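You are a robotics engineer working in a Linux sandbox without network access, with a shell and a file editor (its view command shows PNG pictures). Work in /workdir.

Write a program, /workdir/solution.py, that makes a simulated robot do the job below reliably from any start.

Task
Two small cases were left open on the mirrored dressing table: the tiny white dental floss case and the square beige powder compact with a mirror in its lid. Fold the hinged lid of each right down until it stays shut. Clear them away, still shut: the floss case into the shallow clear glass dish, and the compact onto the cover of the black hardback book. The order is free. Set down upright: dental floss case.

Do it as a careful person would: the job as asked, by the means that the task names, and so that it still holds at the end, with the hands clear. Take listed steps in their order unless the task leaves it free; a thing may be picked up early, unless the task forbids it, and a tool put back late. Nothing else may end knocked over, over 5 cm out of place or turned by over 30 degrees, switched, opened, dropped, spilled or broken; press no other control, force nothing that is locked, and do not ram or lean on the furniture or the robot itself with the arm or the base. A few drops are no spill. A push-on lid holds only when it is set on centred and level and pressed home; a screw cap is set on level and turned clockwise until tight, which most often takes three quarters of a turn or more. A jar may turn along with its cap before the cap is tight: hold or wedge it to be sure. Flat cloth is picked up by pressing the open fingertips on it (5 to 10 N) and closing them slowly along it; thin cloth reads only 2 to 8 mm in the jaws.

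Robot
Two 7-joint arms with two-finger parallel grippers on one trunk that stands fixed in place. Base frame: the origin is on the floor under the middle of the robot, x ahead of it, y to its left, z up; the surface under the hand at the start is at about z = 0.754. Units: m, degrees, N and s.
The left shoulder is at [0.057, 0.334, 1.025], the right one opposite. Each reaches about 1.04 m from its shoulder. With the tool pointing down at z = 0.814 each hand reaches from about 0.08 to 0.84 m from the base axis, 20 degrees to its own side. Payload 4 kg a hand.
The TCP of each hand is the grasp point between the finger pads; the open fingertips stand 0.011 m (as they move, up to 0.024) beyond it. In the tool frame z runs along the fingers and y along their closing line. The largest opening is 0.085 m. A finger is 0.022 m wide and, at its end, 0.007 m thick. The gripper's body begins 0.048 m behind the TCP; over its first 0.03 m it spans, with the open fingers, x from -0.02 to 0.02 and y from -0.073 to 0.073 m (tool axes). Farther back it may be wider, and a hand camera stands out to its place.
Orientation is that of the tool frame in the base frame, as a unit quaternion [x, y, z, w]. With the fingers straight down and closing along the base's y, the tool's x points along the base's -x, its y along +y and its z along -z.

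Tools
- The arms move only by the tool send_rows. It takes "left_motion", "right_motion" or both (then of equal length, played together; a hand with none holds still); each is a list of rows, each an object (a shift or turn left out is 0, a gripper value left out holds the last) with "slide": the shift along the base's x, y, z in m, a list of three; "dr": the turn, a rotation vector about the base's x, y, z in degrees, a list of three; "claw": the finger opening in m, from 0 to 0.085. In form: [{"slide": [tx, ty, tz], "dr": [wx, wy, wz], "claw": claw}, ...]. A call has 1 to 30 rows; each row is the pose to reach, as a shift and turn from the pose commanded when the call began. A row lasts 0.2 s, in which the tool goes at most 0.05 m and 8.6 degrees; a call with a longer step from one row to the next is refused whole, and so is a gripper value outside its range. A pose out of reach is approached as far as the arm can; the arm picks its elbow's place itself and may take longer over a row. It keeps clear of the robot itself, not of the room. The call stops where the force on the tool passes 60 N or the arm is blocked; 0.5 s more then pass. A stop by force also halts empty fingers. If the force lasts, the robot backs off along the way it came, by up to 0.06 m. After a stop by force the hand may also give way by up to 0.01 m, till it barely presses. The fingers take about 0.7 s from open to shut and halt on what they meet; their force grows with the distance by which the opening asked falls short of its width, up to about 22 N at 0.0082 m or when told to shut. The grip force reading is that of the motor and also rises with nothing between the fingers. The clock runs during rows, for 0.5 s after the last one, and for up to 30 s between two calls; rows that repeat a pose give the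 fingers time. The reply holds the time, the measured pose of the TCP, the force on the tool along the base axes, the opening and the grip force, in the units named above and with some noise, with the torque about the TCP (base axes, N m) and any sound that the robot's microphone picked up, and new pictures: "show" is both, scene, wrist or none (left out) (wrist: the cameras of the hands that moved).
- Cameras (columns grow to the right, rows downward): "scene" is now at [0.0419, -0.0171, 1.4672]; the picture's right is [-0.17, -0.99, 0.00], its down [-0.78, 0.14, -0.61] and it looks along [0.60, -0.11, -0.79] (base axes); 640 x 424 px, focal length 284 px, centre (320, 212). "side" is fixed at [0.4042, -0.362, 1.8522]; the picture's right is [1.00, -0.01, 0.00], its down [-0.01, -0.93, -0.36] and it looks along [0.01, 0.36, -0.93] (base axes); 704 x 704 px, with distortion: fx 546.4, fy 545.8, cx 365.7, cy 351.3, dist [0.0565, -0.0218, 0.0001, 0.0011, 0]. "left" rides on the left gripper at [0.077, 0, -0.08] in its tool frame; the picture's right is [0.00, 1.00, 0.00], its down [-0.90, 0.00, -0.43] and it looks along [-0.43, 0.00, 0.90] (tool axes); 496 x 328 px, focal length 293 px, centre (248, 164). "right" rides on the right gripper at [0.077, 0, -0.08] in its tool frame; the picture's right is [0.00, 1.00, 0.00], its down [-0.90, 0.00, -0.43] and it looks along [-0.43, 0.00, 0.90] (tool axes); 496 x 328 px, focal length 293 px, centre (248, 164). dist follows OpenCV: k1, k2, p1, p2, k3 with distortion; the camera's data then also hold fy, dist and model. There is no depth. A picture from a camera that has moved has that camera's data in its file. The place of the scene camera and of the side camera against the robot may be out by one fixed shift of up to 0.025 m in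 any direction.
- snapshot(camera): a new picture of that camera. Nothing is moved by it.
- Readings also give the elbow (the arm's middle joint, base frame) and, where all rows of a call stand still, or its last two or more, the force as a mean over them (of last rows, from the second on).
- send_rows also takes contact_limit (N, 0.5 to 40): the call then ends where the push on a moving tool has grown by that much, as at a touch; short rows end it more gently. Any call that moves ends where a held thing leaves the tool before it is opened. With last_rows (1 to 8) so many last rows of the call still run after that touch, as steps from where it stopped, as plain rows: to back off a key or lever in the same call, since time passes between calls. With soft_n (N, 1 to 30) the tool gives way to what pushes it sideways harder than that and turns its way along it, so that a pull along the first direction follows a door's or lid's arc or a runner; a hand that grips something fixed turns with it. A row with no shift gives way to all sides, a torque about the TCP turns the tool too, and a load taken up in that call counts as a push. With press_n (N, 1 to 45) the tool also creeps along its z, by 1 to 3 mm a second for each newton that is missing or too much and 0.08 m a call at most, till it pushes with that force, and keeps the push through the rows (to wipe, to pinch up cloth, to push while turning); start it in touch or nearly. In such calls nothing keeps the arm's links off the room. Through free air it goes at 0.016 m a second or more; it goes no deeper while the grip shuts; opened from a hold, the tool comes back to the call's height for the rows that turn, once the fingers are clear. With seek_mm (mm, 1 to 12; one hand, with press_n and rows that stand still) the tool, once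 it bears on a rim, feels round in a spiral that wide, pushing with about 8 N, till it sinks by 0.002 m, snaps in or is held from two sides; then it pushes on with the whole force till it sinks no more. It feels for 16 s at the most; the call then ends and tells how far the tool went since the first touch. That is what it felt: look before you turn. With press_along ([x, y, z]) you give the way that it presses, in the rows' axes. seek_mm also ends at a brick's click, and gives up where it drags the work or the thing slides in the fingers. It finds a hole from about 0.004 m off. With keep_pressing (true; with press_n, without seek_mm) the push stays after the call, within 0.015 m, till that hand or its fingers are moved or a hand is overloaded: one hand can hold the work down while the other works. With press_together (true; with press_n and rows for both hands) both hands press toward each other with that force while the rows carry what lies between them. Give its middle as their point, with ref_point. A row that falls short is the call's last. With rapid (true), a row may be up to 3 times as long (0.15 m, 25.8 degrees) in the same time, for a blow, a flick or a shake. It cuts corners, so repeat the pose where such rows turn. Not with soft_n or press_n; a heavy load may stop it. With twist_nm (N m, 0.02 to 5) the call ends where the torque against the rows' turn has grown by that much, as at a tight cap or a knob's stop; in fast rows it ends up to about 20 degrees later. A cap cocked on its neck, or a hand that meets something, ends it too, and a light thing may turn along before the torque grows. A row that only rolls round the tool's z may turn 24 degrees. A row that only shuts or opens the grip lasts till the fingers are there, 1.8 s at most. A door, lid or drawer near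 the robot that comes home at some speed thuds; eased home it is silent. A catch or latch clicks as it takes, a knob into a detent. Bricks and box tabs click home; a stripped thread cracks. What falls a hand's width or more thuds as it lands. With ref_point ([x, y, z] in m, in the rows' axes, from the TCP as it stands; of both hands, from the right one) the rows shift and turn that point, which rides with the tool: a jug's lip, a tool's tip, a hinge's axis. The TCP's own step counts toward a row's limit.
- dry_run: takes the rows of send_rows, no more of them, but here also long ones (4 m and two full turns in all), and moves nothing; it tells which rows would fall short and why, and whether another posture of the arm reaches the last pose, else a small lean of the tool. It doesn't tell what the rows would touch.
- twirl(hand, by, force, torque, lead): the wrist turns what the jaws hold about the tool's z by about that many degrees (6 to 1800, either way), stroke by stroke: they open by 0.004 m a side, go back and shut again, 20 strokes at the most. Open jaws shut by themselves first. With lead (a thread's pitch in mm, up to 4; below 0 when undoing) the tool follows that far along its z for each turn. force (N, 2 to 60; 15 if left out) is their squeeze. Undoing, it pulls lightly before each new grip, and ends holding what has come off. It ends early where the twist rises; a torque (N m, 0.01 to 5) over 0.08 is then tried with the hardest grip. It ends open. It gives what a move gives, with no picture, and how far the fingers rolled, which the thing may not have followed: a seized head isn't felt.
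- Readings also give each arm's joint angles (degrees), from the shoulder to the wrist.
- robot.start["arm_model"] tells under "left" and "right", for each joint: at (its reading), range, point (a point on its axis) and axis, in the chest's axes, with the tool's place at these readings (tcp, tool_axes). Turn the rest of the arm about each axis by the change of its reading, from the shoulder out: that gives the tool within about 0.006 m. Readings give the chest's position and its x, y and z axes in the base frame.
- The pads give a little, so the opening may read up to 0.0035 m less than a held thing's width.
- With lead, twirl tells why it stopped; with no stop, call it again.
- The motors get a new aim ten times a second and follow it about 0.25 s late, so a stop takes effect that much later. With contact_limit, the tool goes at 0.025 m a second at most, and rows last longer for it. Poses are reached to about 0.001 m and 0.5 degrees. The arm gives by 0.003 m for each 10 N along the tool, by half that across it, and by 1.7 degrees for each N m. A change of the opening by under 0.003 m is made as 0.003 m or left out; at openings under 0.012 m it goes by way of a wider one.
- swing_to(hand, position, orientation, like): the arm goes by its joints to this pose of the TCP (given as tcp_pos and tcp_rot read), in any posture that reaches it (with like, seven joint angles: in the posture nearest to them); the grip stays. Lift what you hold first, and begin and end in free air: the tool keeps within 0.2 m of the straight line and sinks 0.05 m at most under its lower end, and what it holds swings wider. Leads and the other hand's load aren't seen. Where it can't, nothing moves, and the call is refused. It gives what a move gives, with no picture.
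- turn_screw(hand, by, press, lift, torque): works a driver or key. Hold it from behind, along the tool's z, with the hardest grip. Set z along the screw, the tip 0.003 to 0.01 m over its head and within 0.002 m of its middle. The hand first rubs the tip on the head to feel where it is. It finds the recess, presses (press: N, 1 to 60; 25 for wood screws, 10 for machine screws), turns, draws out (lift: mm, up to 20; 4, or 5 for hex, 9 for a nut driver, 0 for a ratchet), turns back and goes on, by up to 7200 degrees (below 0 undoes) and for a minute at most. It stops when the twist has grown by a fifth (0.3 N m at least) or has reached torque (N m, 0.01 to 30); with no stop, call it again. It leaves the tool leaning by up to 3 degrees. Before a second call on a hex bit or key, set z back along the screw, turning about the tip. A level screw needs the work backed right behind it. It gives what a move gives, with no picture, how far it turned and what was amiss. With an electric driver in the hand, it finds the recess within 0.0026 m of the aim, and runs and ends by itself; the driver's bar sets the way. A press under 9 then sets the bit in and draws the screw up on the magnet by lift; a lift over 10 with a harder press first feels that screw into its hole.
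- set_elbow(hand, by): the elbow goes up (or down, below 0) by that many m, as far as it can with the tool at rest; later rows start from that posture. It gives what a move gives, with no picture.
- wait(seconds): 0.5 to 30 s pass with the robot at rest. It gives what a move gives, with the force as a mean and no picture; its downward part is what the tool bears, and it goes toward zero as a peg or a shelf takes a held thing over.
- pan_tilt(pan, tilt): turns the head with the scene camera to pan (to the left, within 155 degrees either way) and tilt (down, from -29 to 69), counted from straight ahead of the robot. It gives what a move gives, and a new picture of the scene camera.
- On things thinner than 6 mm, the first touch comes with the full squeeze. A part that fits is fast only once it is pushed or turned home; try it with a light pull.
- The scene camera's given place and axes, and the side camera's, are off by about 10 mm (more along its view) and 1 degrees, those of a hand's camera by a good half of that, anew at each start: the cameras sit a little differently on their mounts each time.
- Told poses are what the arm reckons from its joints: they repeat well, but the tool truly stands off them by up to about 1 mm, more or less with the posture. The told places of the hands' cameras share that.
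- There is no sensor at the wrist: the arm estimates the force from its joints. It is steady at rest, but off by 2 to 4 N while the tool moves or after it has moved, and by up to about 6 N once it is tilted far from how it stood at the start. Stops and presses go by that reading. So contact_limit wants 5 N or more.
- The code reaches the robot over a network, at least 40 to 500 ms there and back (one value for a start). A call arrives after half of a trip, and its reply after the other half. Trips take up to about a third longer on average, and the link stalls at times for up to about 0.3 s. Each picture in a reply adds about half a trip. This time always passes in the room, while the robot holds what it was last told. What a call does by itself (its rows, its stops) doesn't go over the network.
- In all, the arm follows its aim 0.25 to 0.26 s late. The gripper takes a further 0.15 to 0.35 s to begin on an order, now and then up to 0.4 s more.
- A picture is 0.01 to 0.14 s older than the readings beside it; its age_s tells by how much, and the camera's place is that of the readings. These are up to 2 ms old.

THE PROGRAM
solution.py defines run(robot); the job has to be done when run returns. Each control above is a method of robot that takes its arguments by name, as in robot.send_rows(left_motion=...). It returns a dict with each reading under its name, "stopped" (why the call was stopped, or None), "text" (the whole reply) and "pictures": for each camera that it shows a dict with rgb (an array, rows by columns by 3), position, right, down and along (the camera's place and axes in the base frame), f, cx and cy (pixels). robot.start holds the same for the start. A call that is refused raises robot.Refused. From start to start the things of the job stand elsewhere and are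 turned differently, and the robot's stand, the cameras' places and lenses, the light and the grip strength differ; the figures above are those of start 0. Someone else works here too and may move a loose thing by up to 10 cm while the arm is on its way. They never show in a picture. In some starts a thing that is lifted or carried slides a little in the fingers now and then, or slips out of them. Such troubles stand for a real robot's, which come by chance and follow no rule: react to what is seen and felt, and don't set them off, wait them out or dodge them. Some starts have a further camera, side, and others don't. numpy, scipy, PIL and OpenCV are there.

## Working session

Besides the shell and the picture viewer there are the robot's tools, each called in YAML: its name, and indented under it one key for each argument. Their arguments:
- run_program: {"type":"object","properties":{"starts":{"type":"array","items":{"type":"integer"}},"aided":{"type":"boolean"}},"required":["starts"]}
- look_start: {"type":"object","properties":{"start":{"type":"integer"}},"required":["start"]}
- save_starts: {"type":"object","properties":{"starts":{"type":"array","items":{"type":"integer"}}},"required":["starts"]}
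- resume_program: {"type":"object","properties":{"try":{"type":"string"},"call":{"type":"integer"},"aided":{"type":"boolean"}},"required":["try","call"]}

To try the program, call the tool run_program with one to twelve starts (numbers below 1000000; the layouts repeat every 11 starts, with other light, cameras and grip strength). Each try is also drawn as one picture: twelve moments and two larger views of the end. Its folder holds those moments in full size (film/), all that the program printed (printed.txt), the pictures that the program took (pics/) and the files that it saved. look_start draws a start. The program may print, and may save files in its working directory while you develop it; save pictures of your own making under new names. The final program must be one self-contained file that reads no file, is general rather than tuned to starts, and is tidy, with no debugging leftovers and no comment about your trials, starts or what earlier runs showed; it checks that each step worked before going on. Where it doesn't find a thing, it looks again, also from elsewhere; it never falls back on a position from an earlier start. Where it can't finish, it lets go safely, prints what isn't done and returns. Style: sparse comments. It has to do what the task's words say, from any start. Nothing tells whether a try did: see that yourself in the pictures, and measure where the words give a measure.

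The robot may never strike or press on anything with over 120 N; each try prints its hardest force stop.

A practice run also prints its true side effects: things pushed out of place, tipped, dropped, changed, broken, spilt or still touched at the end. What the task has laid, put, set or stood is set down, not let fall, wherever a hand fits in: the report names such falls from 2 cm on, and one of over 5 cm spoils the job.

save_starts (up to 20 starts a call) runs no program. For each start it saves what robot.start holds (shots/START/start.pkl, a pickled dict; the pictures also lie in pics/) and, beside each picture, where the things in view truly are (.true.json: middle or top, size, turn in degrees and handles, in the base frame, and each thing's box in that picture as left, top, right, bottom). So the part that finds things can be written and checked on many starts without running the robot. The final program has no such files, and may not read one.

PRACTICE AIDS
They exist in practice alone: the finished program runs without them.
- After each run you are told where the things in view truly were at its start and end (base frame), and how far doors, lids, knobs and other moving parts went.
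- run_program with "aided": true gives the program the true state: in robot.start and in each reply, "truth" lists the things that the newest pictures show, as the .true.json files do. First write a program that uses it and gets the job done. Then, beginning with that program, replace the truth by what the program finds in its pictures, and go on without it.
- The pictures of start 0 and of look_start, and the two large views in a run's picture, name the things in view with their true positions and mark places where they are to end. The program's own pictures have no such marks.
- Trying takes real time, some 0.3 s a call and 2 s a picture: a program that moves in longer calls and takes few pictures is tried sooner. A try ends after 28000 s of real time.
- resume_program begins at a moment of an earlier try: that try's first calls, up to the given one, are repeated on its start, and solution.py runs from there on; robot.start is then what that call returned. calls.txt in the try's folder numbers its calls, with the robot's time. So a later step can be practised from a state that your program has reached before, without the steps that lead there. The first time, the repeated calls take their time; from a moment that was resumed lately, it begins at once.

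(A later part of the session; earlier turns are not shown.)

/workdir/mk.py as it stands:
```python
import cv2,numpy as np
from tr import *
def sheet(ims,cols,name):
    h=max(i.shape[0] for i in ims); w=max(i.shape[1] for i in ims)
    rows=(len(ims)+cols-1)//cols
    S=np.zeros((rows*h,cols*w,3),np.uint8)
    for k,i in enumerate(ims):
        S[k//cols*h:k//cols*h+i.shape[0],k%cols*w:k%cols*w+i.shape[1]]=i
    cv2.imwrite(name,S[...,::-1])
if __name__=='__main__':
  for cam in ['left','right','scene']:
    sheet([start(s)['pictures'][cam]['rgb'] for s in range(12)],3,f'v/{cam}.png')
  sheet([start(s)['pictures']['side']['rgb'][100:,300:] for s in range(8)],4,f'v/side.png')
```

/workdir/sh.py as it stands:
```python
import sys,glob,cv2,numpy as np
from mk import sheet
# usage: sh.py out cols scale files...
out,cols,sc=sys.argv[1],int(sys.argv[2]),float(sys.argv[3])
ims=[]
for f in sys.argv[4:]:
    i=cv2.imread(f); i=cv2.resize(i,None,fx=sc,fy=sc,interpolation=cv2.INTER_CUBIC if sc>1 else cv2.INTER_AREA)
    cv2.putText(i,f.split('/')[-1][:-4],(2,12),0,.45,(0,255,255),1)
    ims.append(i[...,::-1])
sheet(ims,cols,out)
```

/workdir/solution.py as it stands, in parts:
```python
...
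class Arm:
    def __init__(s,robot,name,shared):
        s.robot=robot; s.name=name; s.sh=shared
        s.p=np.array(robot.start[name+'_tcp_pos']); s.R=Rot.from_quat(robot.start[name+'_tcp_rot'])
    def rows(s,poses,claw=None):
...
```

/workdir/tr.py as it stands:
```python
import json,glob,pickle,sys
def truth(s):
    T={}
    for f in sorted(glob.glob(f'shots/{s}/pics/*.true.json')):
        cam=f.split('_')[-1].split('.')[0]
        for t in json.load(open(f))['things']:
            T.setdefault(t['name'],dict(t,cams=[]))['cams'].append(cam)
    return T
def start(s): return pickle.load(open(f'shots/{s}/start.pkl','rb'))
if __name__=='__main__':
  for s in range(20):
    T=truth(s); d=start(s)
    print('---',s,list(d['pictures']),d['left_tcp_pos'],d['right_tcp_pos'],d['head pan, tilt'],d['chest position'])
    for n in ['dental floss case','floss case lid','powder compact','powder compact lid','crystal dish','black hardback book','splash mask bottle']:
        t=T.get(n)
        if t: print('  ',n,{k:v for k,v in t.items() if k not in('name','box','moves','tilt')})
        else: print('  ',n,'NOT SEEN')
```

View /workdir/v/a.png

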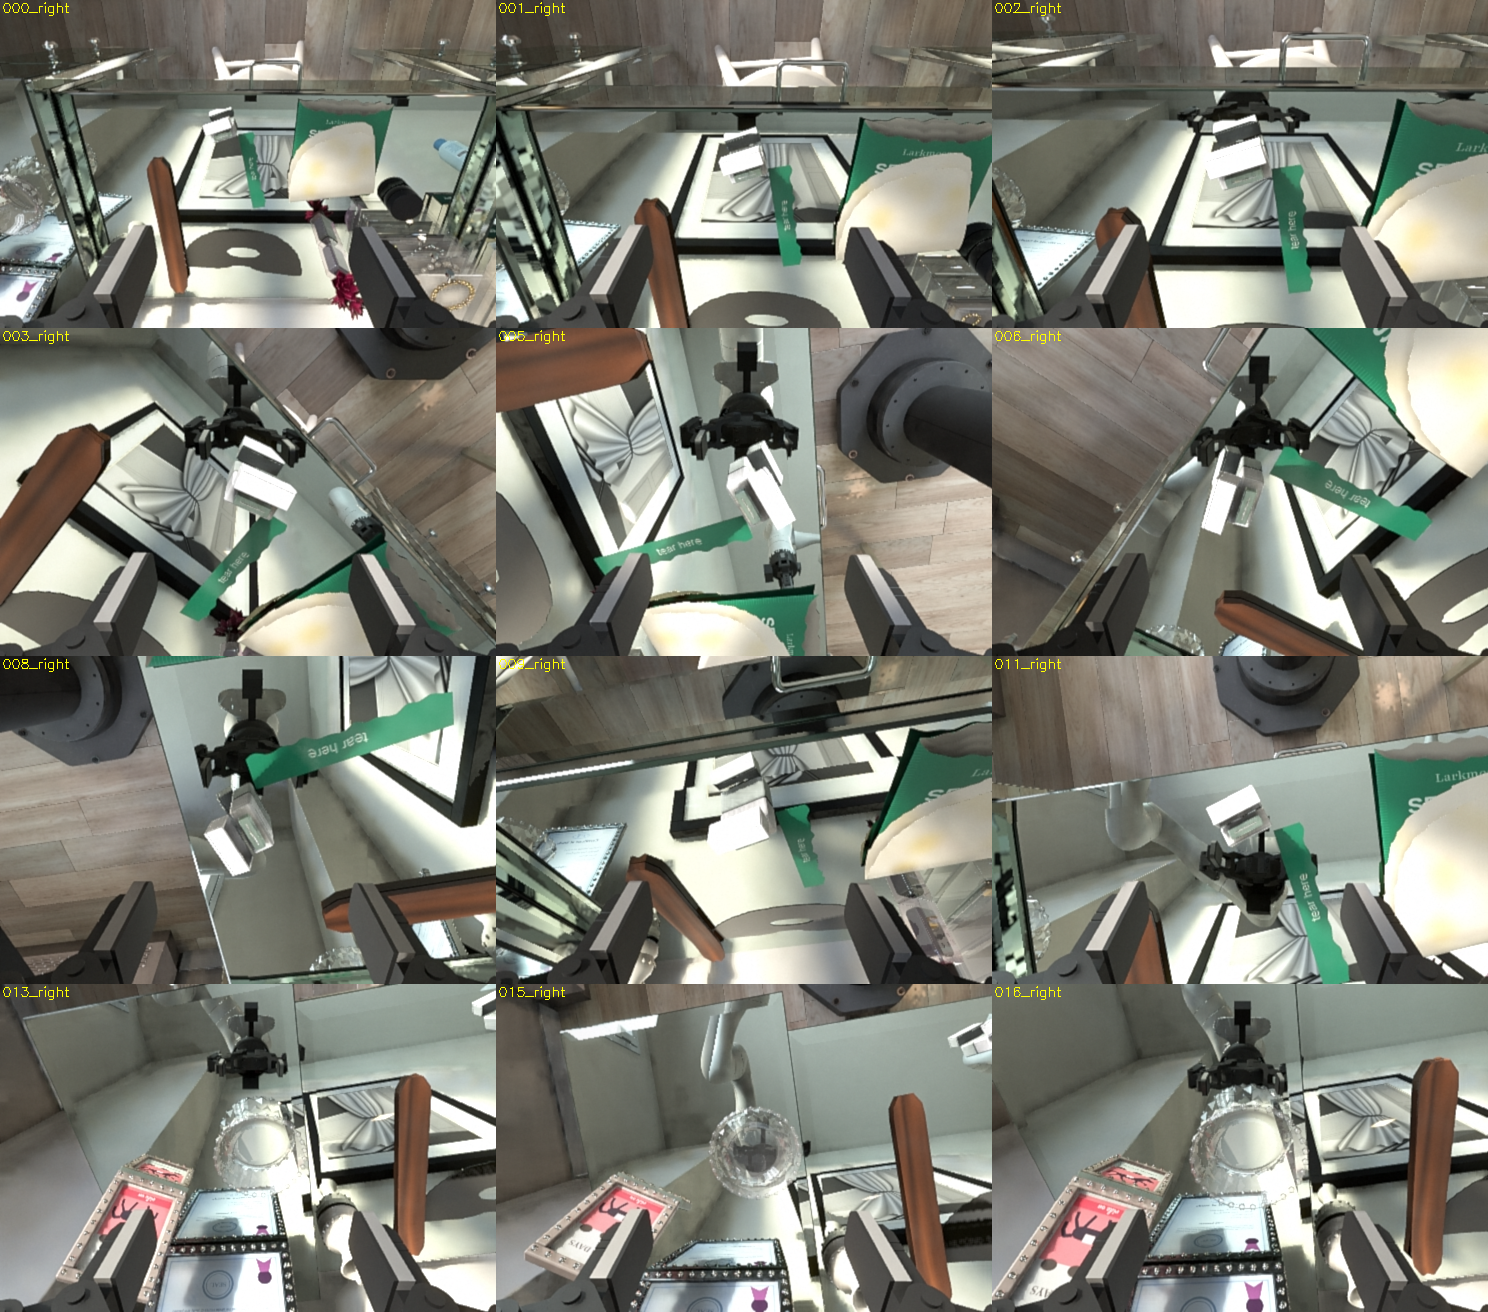

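View /workdir/v/b.png

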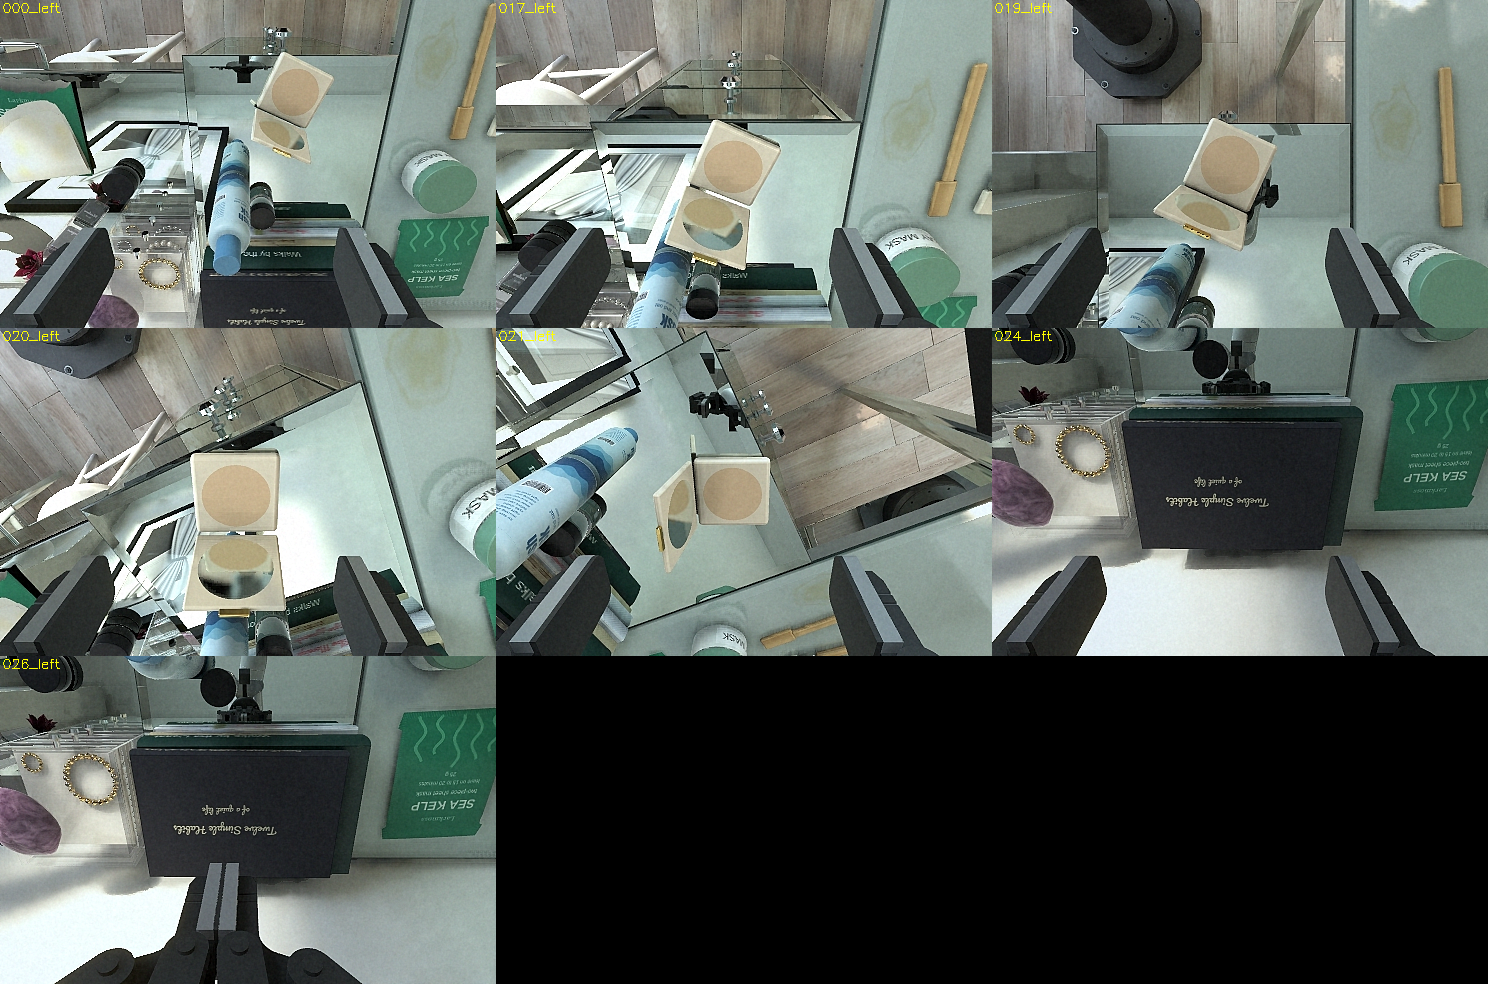

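```bash
cd /workdir; python3 -c "
import cv2,numpy as np
from mk import sheet
ims=[]
for n in ['002','003','005','006','008','009','011']:
    i=cv2.imread(f'runs/003_start0/pics/{n}_right.png')[104:224,188:308]
    ims.append(cv2.resize(i,None,fx=3.3,fy=3.3,interpolation=cv2.INTER_CUBIC)[...,::-1])
i=cv2.imread(f'runs/003_start0/pics/015_right.png')[104:224,198:318]
ims.append(cv2.resize(i,None,fx=3.3,fy=3.3,interpolation=cv2.INTER_CUBIC)[...,::-1])
sheet(ims,4,'v/a.png')"; cat runs/003_start0/calls.txt | head -30
```

```text
1 1.8 s send_rows
2 3.6 s send_rows
3 6.3 s send_rows
4 9.2 s send_rows
5 14.0 s send_rows
6 16.6 s send_rows
7 20.5 s send_rows
8 23.3 s send_rows
9 25.3 s send_rows
10 28.1 s send_rows
11 30.3 s send_rows
12 32.6 s send_rows
13 34.7 s send_rows
14 37.0 s send_rows
15 39.5 s send_rows
16 43.4 s send_rows
17 45.3 s send_rows
18 48.7 s send_rows
19 51.8 s send_rows
```

View /workdir/v/a.png

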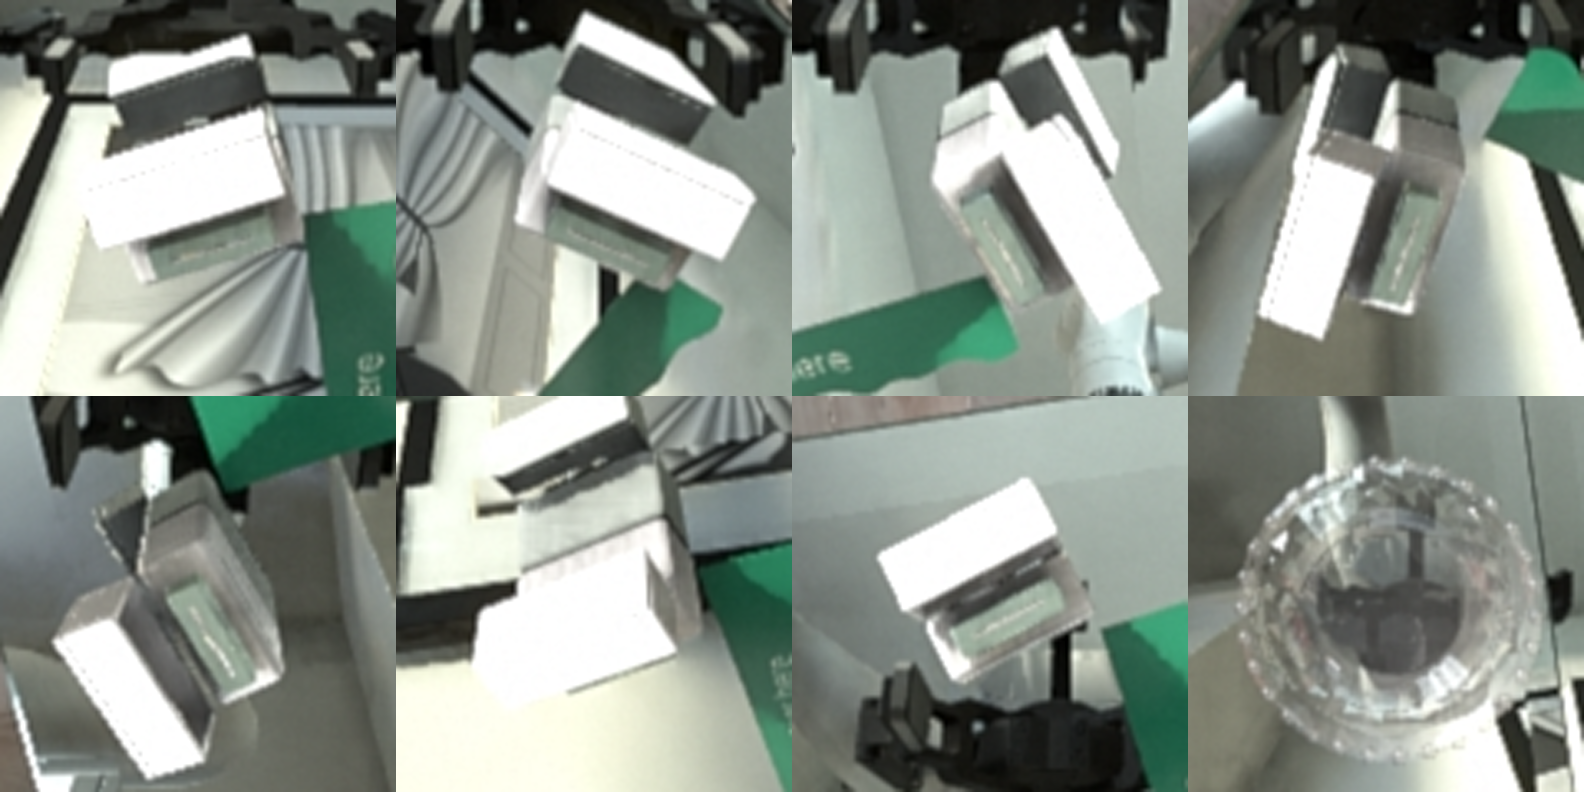

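View /workdir/runs/003_start0/film.png

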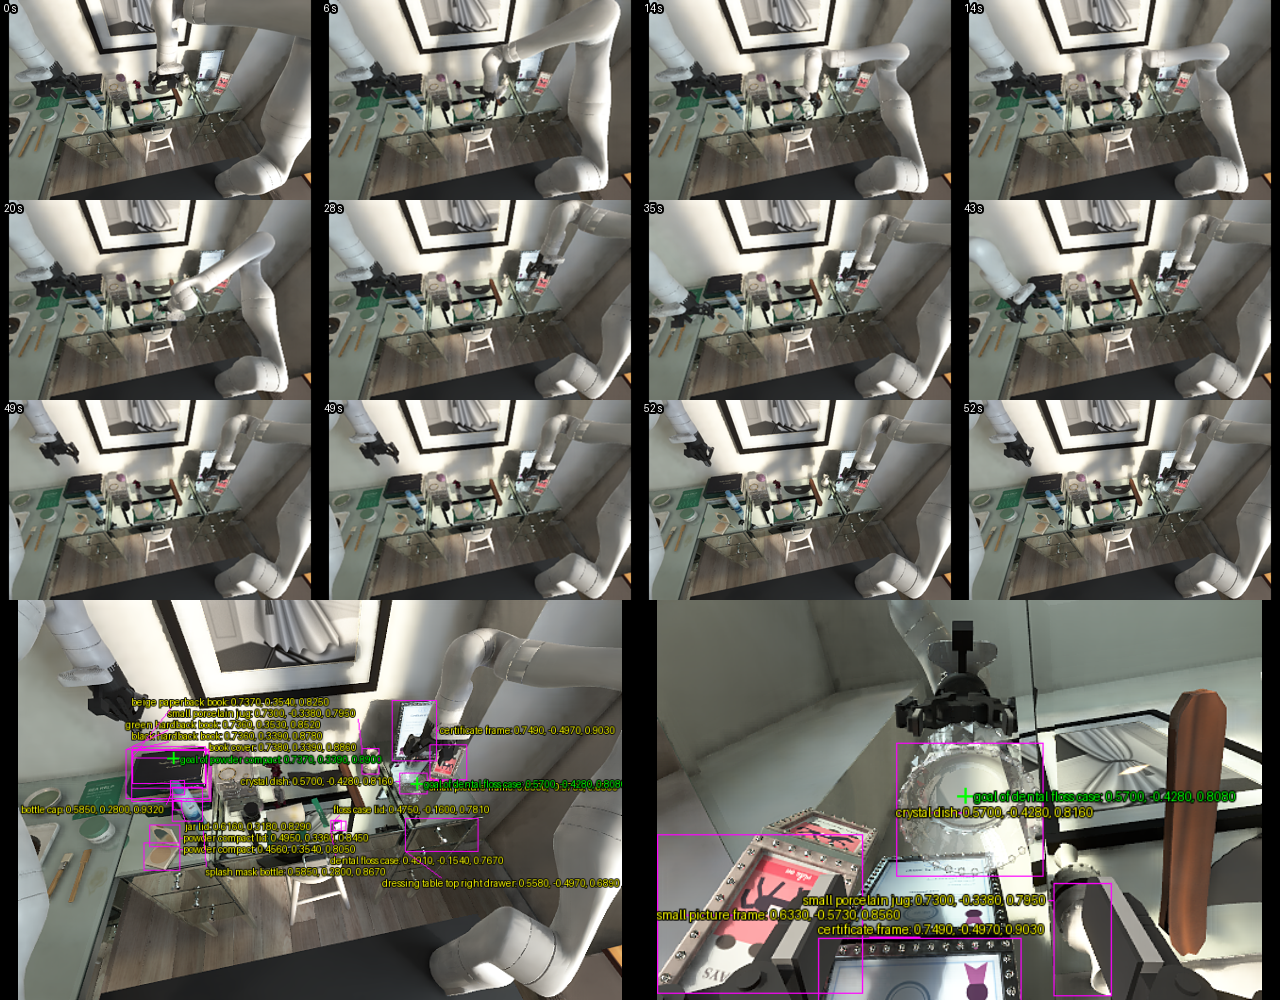

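```bash
cd /workdir; cat > base.py <<'E'
import numpy as np, cv2, pickle
from scipy.spatial.transform import Rotation as Rot
UP=np.array([0,0,1.])
def down(yaw=0., pitch=0., roll=0.):
    R=Rot.from_euler('z',yaw,degrees=True)*Rot.from_euler('y',pitch,degrees=True)*Rot.from_euler('x',roll,degrees=True)*Rot.from_quat([0,1,0,0])
    return R
class Arm:
    def __init__(s,robot,name,shared):
        s.robot=robot; s.name=name; s.sh=shared
        s.sync(robot.start)
    def sync(s,r):
        s.p=np.array(r[s.name+'_tcp_pos']); s.R=Rot.from_quat(r[s.name+'_tcp_rot'])
    def rows(s,poses,claw=None):
        out=[]
        for p,R in poses:
            r={'slide':[float(v) for v in p-s.p],'dr':[float(v) for v in (R*s.R.inv()).as_rotvec(degrees=True)]}
            if claw is not None: r['claw']=claw
            out.append(r)
        return out
    def play(s,poses,claw=None,**kw):
        r=s.robot.send_rows(**{s.name+'_motion':s.rows(poses,claw)},**kw)
        s.sh['r']=r
        s.p,s.R=poses[-1]
        e=np.linalg.norm(s.p-r[s.name+'_tcp_pos']); a=np.degrees((s.R.inv()*Rot.from_quat(r[s.name+'_tcp_rot'])).magnitude())
        if r['stopped'] or e>.006 or a>2:
            print('STOP',r['stopped'],round(e,4),round(a,1))
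            s.sync(r)
        return r
    def go(s,p=None,R=None,claw=None,step=0.045,hold=0,**kw):
        p=s.p if p is None else np.array(p,float); R=s.R if R is None else R
        rv=(R*s.R.inv()).as_rotvec()
        n=int(max(1,np.ceil(np.linalg.norm(p-s.p)/step),np.ceil(np.degrees(np.linalg.norm(rv))/8)))
        poses=[(s.p+(p-s.p)*k/n,Rot.from_rotvec(rv*k/n)*s.R) for k in range(1,n+1)]+[(p,R)]*hold
        for i in range(0,len(poses),30):
            r=s.play(poses[i:i+30],claw,**kw)
            if r['stopped']: break
        return r
def T(r,name):
    for t in r['truth']:
        if t['name']==name: return t
def rep(r,hand,body,lid,tag=''):
    b,l=T(r,body),T(r,lid)
    snd=[x for x in r['text'].split('\n') if 'sound' in x.lower() or 'hear' in x.lower()]
    print(tag,'tcp',r[hand+'_tcp_pos'],'F',r[hand+'_wrist_force'],'w',r[hand+'_grip_width'],b and (b['centre'],b['yaw'],b['tilt']),l and l['now'],snd)
E
cat > e2.py <<'E'
def run(robot):
    sh={}
    L=Arm(robot,'left',sh); Rr=Arm(robot,'right',sh)
    st=robot.start
    fl=T(st,'floss case lid'); f=np.array(T(st,'dental floss case')['centre'])
    for w in [0.085,.068,.05,.034,.015,0]:
        Rr.go([.47,-.27,.795],down(0),claw=w,hold=4)
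        r=Rr.go([.47,-.27,.755],contact_limit=6,step=.003)
        print(w,r['right_tcp_pos'],r['right_wrist_force'],r['right_grip_width'])
    print(r['text'])
    Rr.go([.47,-.27,.85])
    yaw=T(st,'dental floss case')['yaw']
    fr=np.array([np.sin(np.radians(yaw)),-np.cos(np.radians(yaw)),0])
    piv=np.array(fl['pivot'])
    R=down(yaw-90)
    p=piv-fr*(.0175+.011+.006)+UP*(.008+.024)
    Rr.go(p+UP*.05,R); r=Rr.go(p,show='wrist'); rep(r,'right','dental floss case','floss case lid')
    for k in range(8):
        r=Rr.go(Rr.p+fr*.003,step=.001,show='wrist'); rep(r,'right','dental floss case','floss case lid',k)
    r=Rr.go(Rr.p-fr*.015+UP*.02,show='wrist'); rep(r,'right','dental floss case','floss case lid','back')
    cl=T(st,'powder compact lid'); yaw=T(st,'powder compact')['yaw']
    fr=np.array([np.cos(np.radians(yaw)),np.sin(np.radians(yaw)),0]); piv=np.array(cl['pivot'])
    R=down(yaw-180)
    p=piv-fr*(.012+.006+.011+.006)+UP*(.055+.024)
    L.go(p+UP*.1,R,claw=0); r=L.go(p,show='wrist'); rep(r,'left','powder compact','powder compact lid')
    for k in range(5):
        r=L.go(L.p+fr*.01,step=.003,show='wrist'); rep(r,'left','powder compact','powder compact lid',k)
    r=L.go(L.p-fr*.03+UP*.02,show='wrist'); rep(r,'left','powder compact','powder compact lid','back')
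E
cat base.py e2.py > solution.py
```

```text
(no output)
```

run_program:
  starts: [0]
  aided: true

```text
start 0: the program ran to its end; ended at 71 s after 32 calls; force stops 0; side effects: none; picture: runs/004_start0/film.png
truly, at the start (base frame, m): floss case lid middle [0.475, -0.16, 0.781], turned to 100.7 degrees (shut 0.0, open 115.0); powder compact lid middle [0.495, 0.336, 0.845], turned to 100.0 degrees (shut 0.0, open 125.0); dental floss case middle [0.491, -0.154, 0.767], turned 109.0 degrees; crystal dish middle [0.57, -0.428, 0.816], turned 104.0 degrees; powder compact middle [0.456, 0.354, 0.805], turned 155.0 degrees; black hardback book middle [0.736, 0.339, 0.878], turned 180.0 degrees; bottle cap middle [0.585, 0.28, 0.932], turned -150.0 degrees; splash mask bottle middle [0.585, 0.28, 0.867], turned -150.0 degrees; jar lid middle [0.616, 0.318, 0.829], turned -90.0 degrees; small glass jar middle [0.616, 0.318, 0.816], turned -90.0 degrees; torn-off sachet strip middle [0.557, -0.114, 0.754], its own corners [[0.604, -0.094, 0.754], [0.499, -0.112, 0.754], [0.497, -0.135, 0.754], [0.62, -0.113, 0.754]], 100% lying open; torn mask sachet middle [0.52, 0.005, 0.758], its own corners [[0.59, -0.06, 0.757], [0.594, 0.065, 0.757], [0.453, 0.069, 0.76], [0.447, -0.055, 0.759]], 100% lying open; used backing paper middle [0.544, 0.001, 0.763], its own corners [[0.481, 0.043, 0.764], [0.495, 0.045, 0.764], [0.533, -0.051, 0.765], [0.518, -0.053, 0.761]], 58% lying open; book cover middle [0.738, 0.339, 0.886], turned to -0.0 degrees (shut 0.0, open 175.0); flower stopper middle [0.691, 0.016, 0.851], turned -128.0 degrees; jar lid middle [0.565, 0.54, 0.839], turned -90.0 degrees
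truly, at the end (base frame, m): floss case lid middle [0.49, -0.155, 0.781], turned to 100.6 degrees (shut 0.0, open 115.0); powder compact lid middle [0.473, 0.346, 0.842], turned to 59.5 degrees (shut 0.0, open 125.0); dental floss case middle [0.506, -0.149, 0.767], turned 109.0 degrees; crystal dish middle [0.57, -0.428, 0.816], turned 104.0 degrees; powder compact middle [0.456, 0.354, 0.805], turned 155.0 degrees; black hardback book middle [0.736, 0.339, 0.878], turned 180.0 degrees; bottle cap middle [0.585, 0.28, 0.932], turned -150.0 degrees; splash mask bottle middle [0.585, 0.28, 0.867], turned -150.0 degrees; jar lid middle [0.616, 0.318, 0.829], turned -90.0 degrees; torn-off sachet strip middle [0.568, -0.11, 0.754], its own corners [[0.615, -0.09, 0.754], [0.511, -0.107, 0.754], [0.508, -0.131, 0.754], [0.632, -0.109, 0.754]], 100% lying open; small glass jar middle [0.616, 0.318, 0.816], turned -90.0 degrees; torn mask sachet middle [0.52, 0.005, 0.758], its own corners [[0.59, -0.06, 0.757], [0.594, 0.065, 0.757], [0.453, 0.069, 0.76], [0.447, -0.055, 0.759]], 100% lying open; used backing paper middle [0.544, 0.001, 0.763], its own corners [[0.481, 0.043, 0.764], [0.495, 0.045, 0.764], [0.533, -0.051, 0.765], [0.518, -0.053, 0.761]], 58% lying open; dressing table wide drawer middle [0.569, -0.077, 0.662], slid to 0.0 (shut 0.0, open 0.257); jar lid middle [0.565, 0.54, 0.839], turned -90.0 degrees; dressing table top left drawer middle [0.557, 0.347, 0.689], slid to 0.0 (shut 0.0, open 0.273)
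truly, parts that move: floss case lid turns from 0 (shut) to 115 (open) degrees: 100.7 at the start, 100.6 to 100.7 on the way, 100.6 at the end; powder compact lid turns from 0 (shut) to 125 (open) degrees: 100 at the start, 59.5 to 100 on the way, 59.5 at the end; book cover turns from 0 (shut) to 175 (open) degrees: -0 at the start, -0 to -0 on the way, -0 at the end; dressing table wide drawer slides from 0 (shut) to 257 (open) mm: 0 at the start, 0 to 0 on the way, 0 at the end; dressing table top right drawer slides from 0 (shut) to 273 (open) mm: 0 at the start, 0 to 0 on the way, 0 at the end; dressing table top left drawer slides from 0 (shut) to 273 (open) mm: 0 at the start, 0 to 0 on the way, 0 at the end
t_gripper_force: 0.2
left_joint angles: [-40.5, 26.7, -71.3, 85.6, 25.3, 85.7, 149.2]
left_elbow: [0.1931, 0.4558, 1.404]
right_tcp_pos: [0.4694, -0.2699, 0.7777]
right_tcp_rot: [0.0, 1.0, -0.001, 0.002]
right_wrist_force: [-0.6, -0.4, 1.7]
right_ft_torque: [-0.01, -0.15, -0.08]
right_grip_width: 0.0
right_gripper_force: 16.4
right_joint angles: [-7.3, 40.0, -22.5, 111.9, 27.0, 33.1, 146.7]
right_elbow: [0.326, -0.3701, 1.3489]
right joints allow a turn about the tool's z of: [360.0, -60.0]
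chest position: [-0.0, -0.0001, 1.0248]
chest axes: [[1.0, 0.0, 0.0], [0.0, 1.0, 0.0], [0.0, 0.0, 1.0]]
head pan, tilt: [-9.9, 52.3]
stopped in row 9 (right hand): the force on the tool changed by as much as was asked; the commanded pose now lies on the row's line, as far along as the tool got
 tcp [0.4517, -0.1693, 0.8067] F [0.6, -0.3, -0.6] w 0.0 ([0.491, -0.154, 0.767], 109.0, 0) 100.7 []
0 tcp [0.4547, -0.1684, 0.8065] F [0.1, -0.3, 0.2] w 0.0 ([0.491, -0.154, 0.767], 109.0, 0) 100.7 []
1 tcp [0.4576, -0.1666, 0.8067] F [-0.2, -2.3, -0.5] w 0.0 ([0.491, -0.154, 0.767], 109.0, 0) 100.7 []
2 tcp [0.4595, -0.166, 0.8069] F [-1.9, -1.8, -0.6] w 0.0 ([0.492, -0.154, 0.767], 109.0, 0) 100.7 []
3 tcp [0.4628, -0.1642, 0.8074] F [-1.7, -0.7, 0.0] w 0.0 ([0.495, -0.153, 0.767], 109.0, 0) 100.7 []
4 tcp [0.4651, -0.1639, 0.8069] F [-1.7, -0.7, 1.3] w 0.0 ([0.498, -0.152, 0.767], 109.0, 0) 100.7 []
5 tcp [0.4688, -0.1632, 0.8071] F [-0.5, -0.2, 1.4] w 0.0 ([0.501, -0.151, 0.767], 109.0, 0) 100.6 []
6 tcp [0.471, -0.1612, 0.8064] F [-1.5, 0.8, 0.7] w 0.0 ([0.504, -0.15, 0.767], 109.0, 0) 100.6 []
7 tcp [0.4744, -0.161, 0.8066] F [-2.0, -0.9, 0.0] w 0.0 ([0.506, -0.149, 0.767], 109.0, 0) 100.6 []
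back tcp [0.4597, -0.1657, 0.827] F [-0.4, -1.2, 2.0] w 0.0 ([0.506, -0.149, 0.767], 109.0, 0) 100.6 []
 tcp [0.5191, 0.3245, 0.8901] F [-0.4, -0.4, 0.1] w 0.0 ([0.456, 0.354, 0.805], 155.0, 0) 100.0 []
0 tcp [0.5093, 0.3295, 0.8899] F [-0.5, -0.6, -0.6] w 0.0 ([0.456, 0.354, 0.805], 155.0, 0) 96.6 []
1 tcp [0.501, 0.333, 0.8902] F [-0.2, 0.1, 0.0] w 0.0 ([0.456, 0.354, 0.805], 155.0, 0) 89.0 []
2 tcp [0.4914, 0.3374, 0.8899] F [-0.5, -0.2, 0.7] w 0.0 ([0.456, 0.354, 0.805], 155.0, 0) 77.9 []
3 tcp [0.4827, 0.3422, 0.8899] F [0.2, -0.1, 0.0] w 0.0 ([0.456, 0.354, 0.805], 155.0, 0) 68.4 []
4 tcp [0.4735, 0.3457, 0.8898] F [0.2, 0.3, -1.3] w 0.0 ([0.456, 0.354, 0.805], 155.0, 0) 59.6 []
back tcp [0.5003, 0.3335, 0.9099] F [-0.9, 1.3, -0.3] w 0.0 ([0.456, 0.354, 0.805], 155.0, 0) 59.5 []
```

```bash
cd /workdir; head -14 runs/004_start0/printed.txt | cut -c1-200; python3 sh.py v/a.png 3 1 $(ls runs/004_start0/pics/0*_right.png | sed -n '2p;6p;11p') $(ls runs/004_start0/pics/0*_left.png | sed -n '2p;5p;8p')
```

```text
STOP stopped in row 13 (right hand): the force on the tool changed by as much as was asked; the commanded pose now lies on the row's line, as far along as the tool got 0.0097 0.0
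0.085 [0.4694, -0.2694, 0.7647] [-1.6, -1.6, 1.8] 0.0851
STOP stopped in row 11 (right hand): the force on the tool changed by as much as was asked; the commanded pose now lies on the row's line, as far along as the tool got 0.0156 0.0
0.068 [0.4709, -0.2701, 0.7706] [-0.4, 0.2, 1.8] 0.0684
STOP stopped in row 9 (right hand): the force on the tool changed by as much as was asked; the commanded pose now lies on the row's line, as far along as the tool got 0.0197 0.1
0.05 [0.4702, -0.2702, 0.7747] [0.1, -2.4, 0.8] 0.0504
STOP stopped in row 9 (right hand): the force on the tool changed by as much as was asked; the commanded pose now lies on the row's line, as far along as the tool got 0.0219 0.2
0.034 [0.469, -0.27, 0.7769] [-1.0, -0.3, 1.9] 0.0343
STOP stopped in row 8 (right hand): the force on the tool changed by as much as was asked; the commanded pose now lies on the row's line, as far along as the tool got 0.023 0.2
0.015 [0.4708, -0.2698, 0.778] [-1.3, 1.1, 0.2] 0.0152
STOP stopped in row 9 (right hand): the force on the tool changed by as much as was asked; the commanded pose now lies on the row's line, as far along as the tool got 0.0227 0.3
0 [0.4694, -0.2699, 0.7777] [-0.6, -0.4, 1.7] 0.0
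time_s: 30.9
left_tcp_pos: [0.4597, 0.2905, 1.0736]
```

View /workdir/v/a.png

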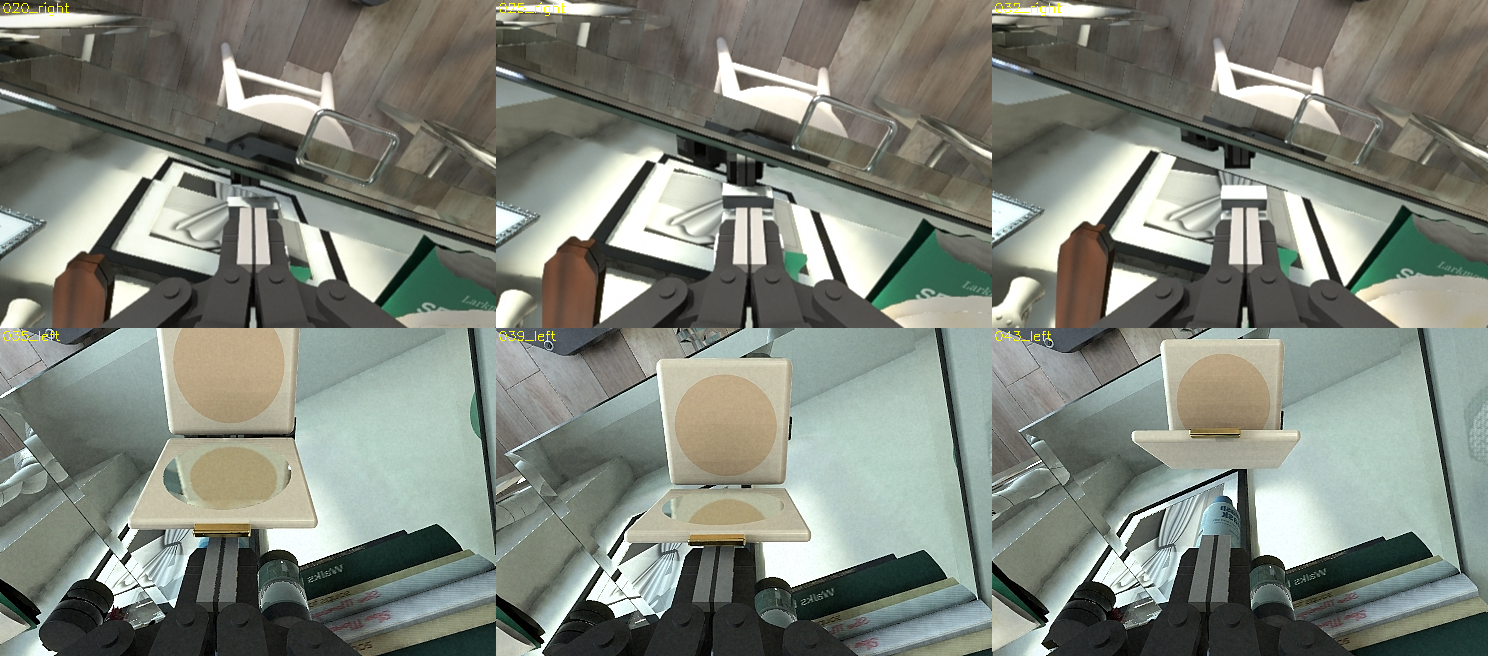

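```bash
cd /workdir; cat > e3.py <<'E'
def tip(w): return np.interp(w,[0,.015,.034,.05,.068,.085],[.0237,.024,.0229,.0207,.0166,.0107])
def run(robot):
    sh={}
    L=Arm(robot,'left',sh); Rr=Arm(robot,'right',sh)
    st=robot.start
    N=('right','dental floss case','floss case lid')
    fl=T(st,'floss case lid'); f=np.array(T(st,'dental floss case')['centre'])
    yaw=T(st,'dental floss case')['yaw']
    fr=np.array([np.sin(np.radians(yaw)),-np.cos(np.radians(yaw)),0])
    piv=np.array(fl['pivot']); ax=np.cross(UP,fr)
    R=down(yaw-90)
    if abs(yaw-94)<2:
        p=piv-fr*(.0175+.011+.002)+UP*(.002+.024)
        Rr.go(p+UP*.05,R,claw=0); r=Rr.go(p,show='wrist'); rep(r,*N)
        for du,dz in [(3,1),(2,3),(2,3),(2,3),(3,3),(3,2),(3,1),(3,1),(3,0),(3,0),(3,0),(3,0),(3,0)]:
            r=Rr.go(Rr.p+fr*du/1000+UP*dz/1000,step=.001,show='wrist'); rep(r,*N,(du,dz))
        r=Rr.go(Rr.p-fr*.015+UP*.02,show='wrist'); rep(r,*N,'back')
        return
    for a0,a1 in [(-25,25),(-25,25)]:
        now=T(sh.get('r',st),'floss case lid')['now']; piv=np.array(T(sh.get('r',st),'floss case lid')['pivot'])
        R0=Rot.from_rotvec(ax*np.radians(a0))*R
        # tip middle relative to the hinge
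        d=-R0.apply([0,0,1])
        t=piv+d*.008+Rot.from_rotvec(ax*np.radians(a0)).apply(fr)*(-.003 if now>80 else .003)
        p=t+d*tip(.034)
        Rr.go(p+UP*.04,R0,claw=.05); Rr.go(p); r=Rr.go(claw=0.0,hold=2,show='wrist'); rep(r,*N,'grip')
        p0=Rr.p.copy()
        for a in range(10,a1-a0+1,10):
            poses=[]
            for b in (a-6.6,a-3.3,a):
                Q=Rot.from_rotvec(ax*np.radians(b)); poses.append((piv+Q.apply(p0-piv)-UP*.0005+fr*b*.00003,Q*R0))
            r=Rr.play(poses,show='wrist'); rep(r,*N,a)
        r=Rr.go(claw=.05,hold=1,show='wrist'); rep(r,*N,'open')
        r=Rr.go(Rr.p+UP*.03,show='wrist'); rep(r,*N,'up')
    c=np.array(T(r,'dental floss case')['centre'])
    Rr.go(c+UP*.07,R,claw=0,hold=2)
    r=Rr.go(c+UP*.035,contact_limit=8,step=.002,show='wrist'); rep(r,*N,'press'); print(r['text'][-400:])
    r=Rr.go(c+UP*.09,show='wrist'); rep(r,*N,'up')
E
cat base.py e3.py > solution.py
```

```text
(no output)
```

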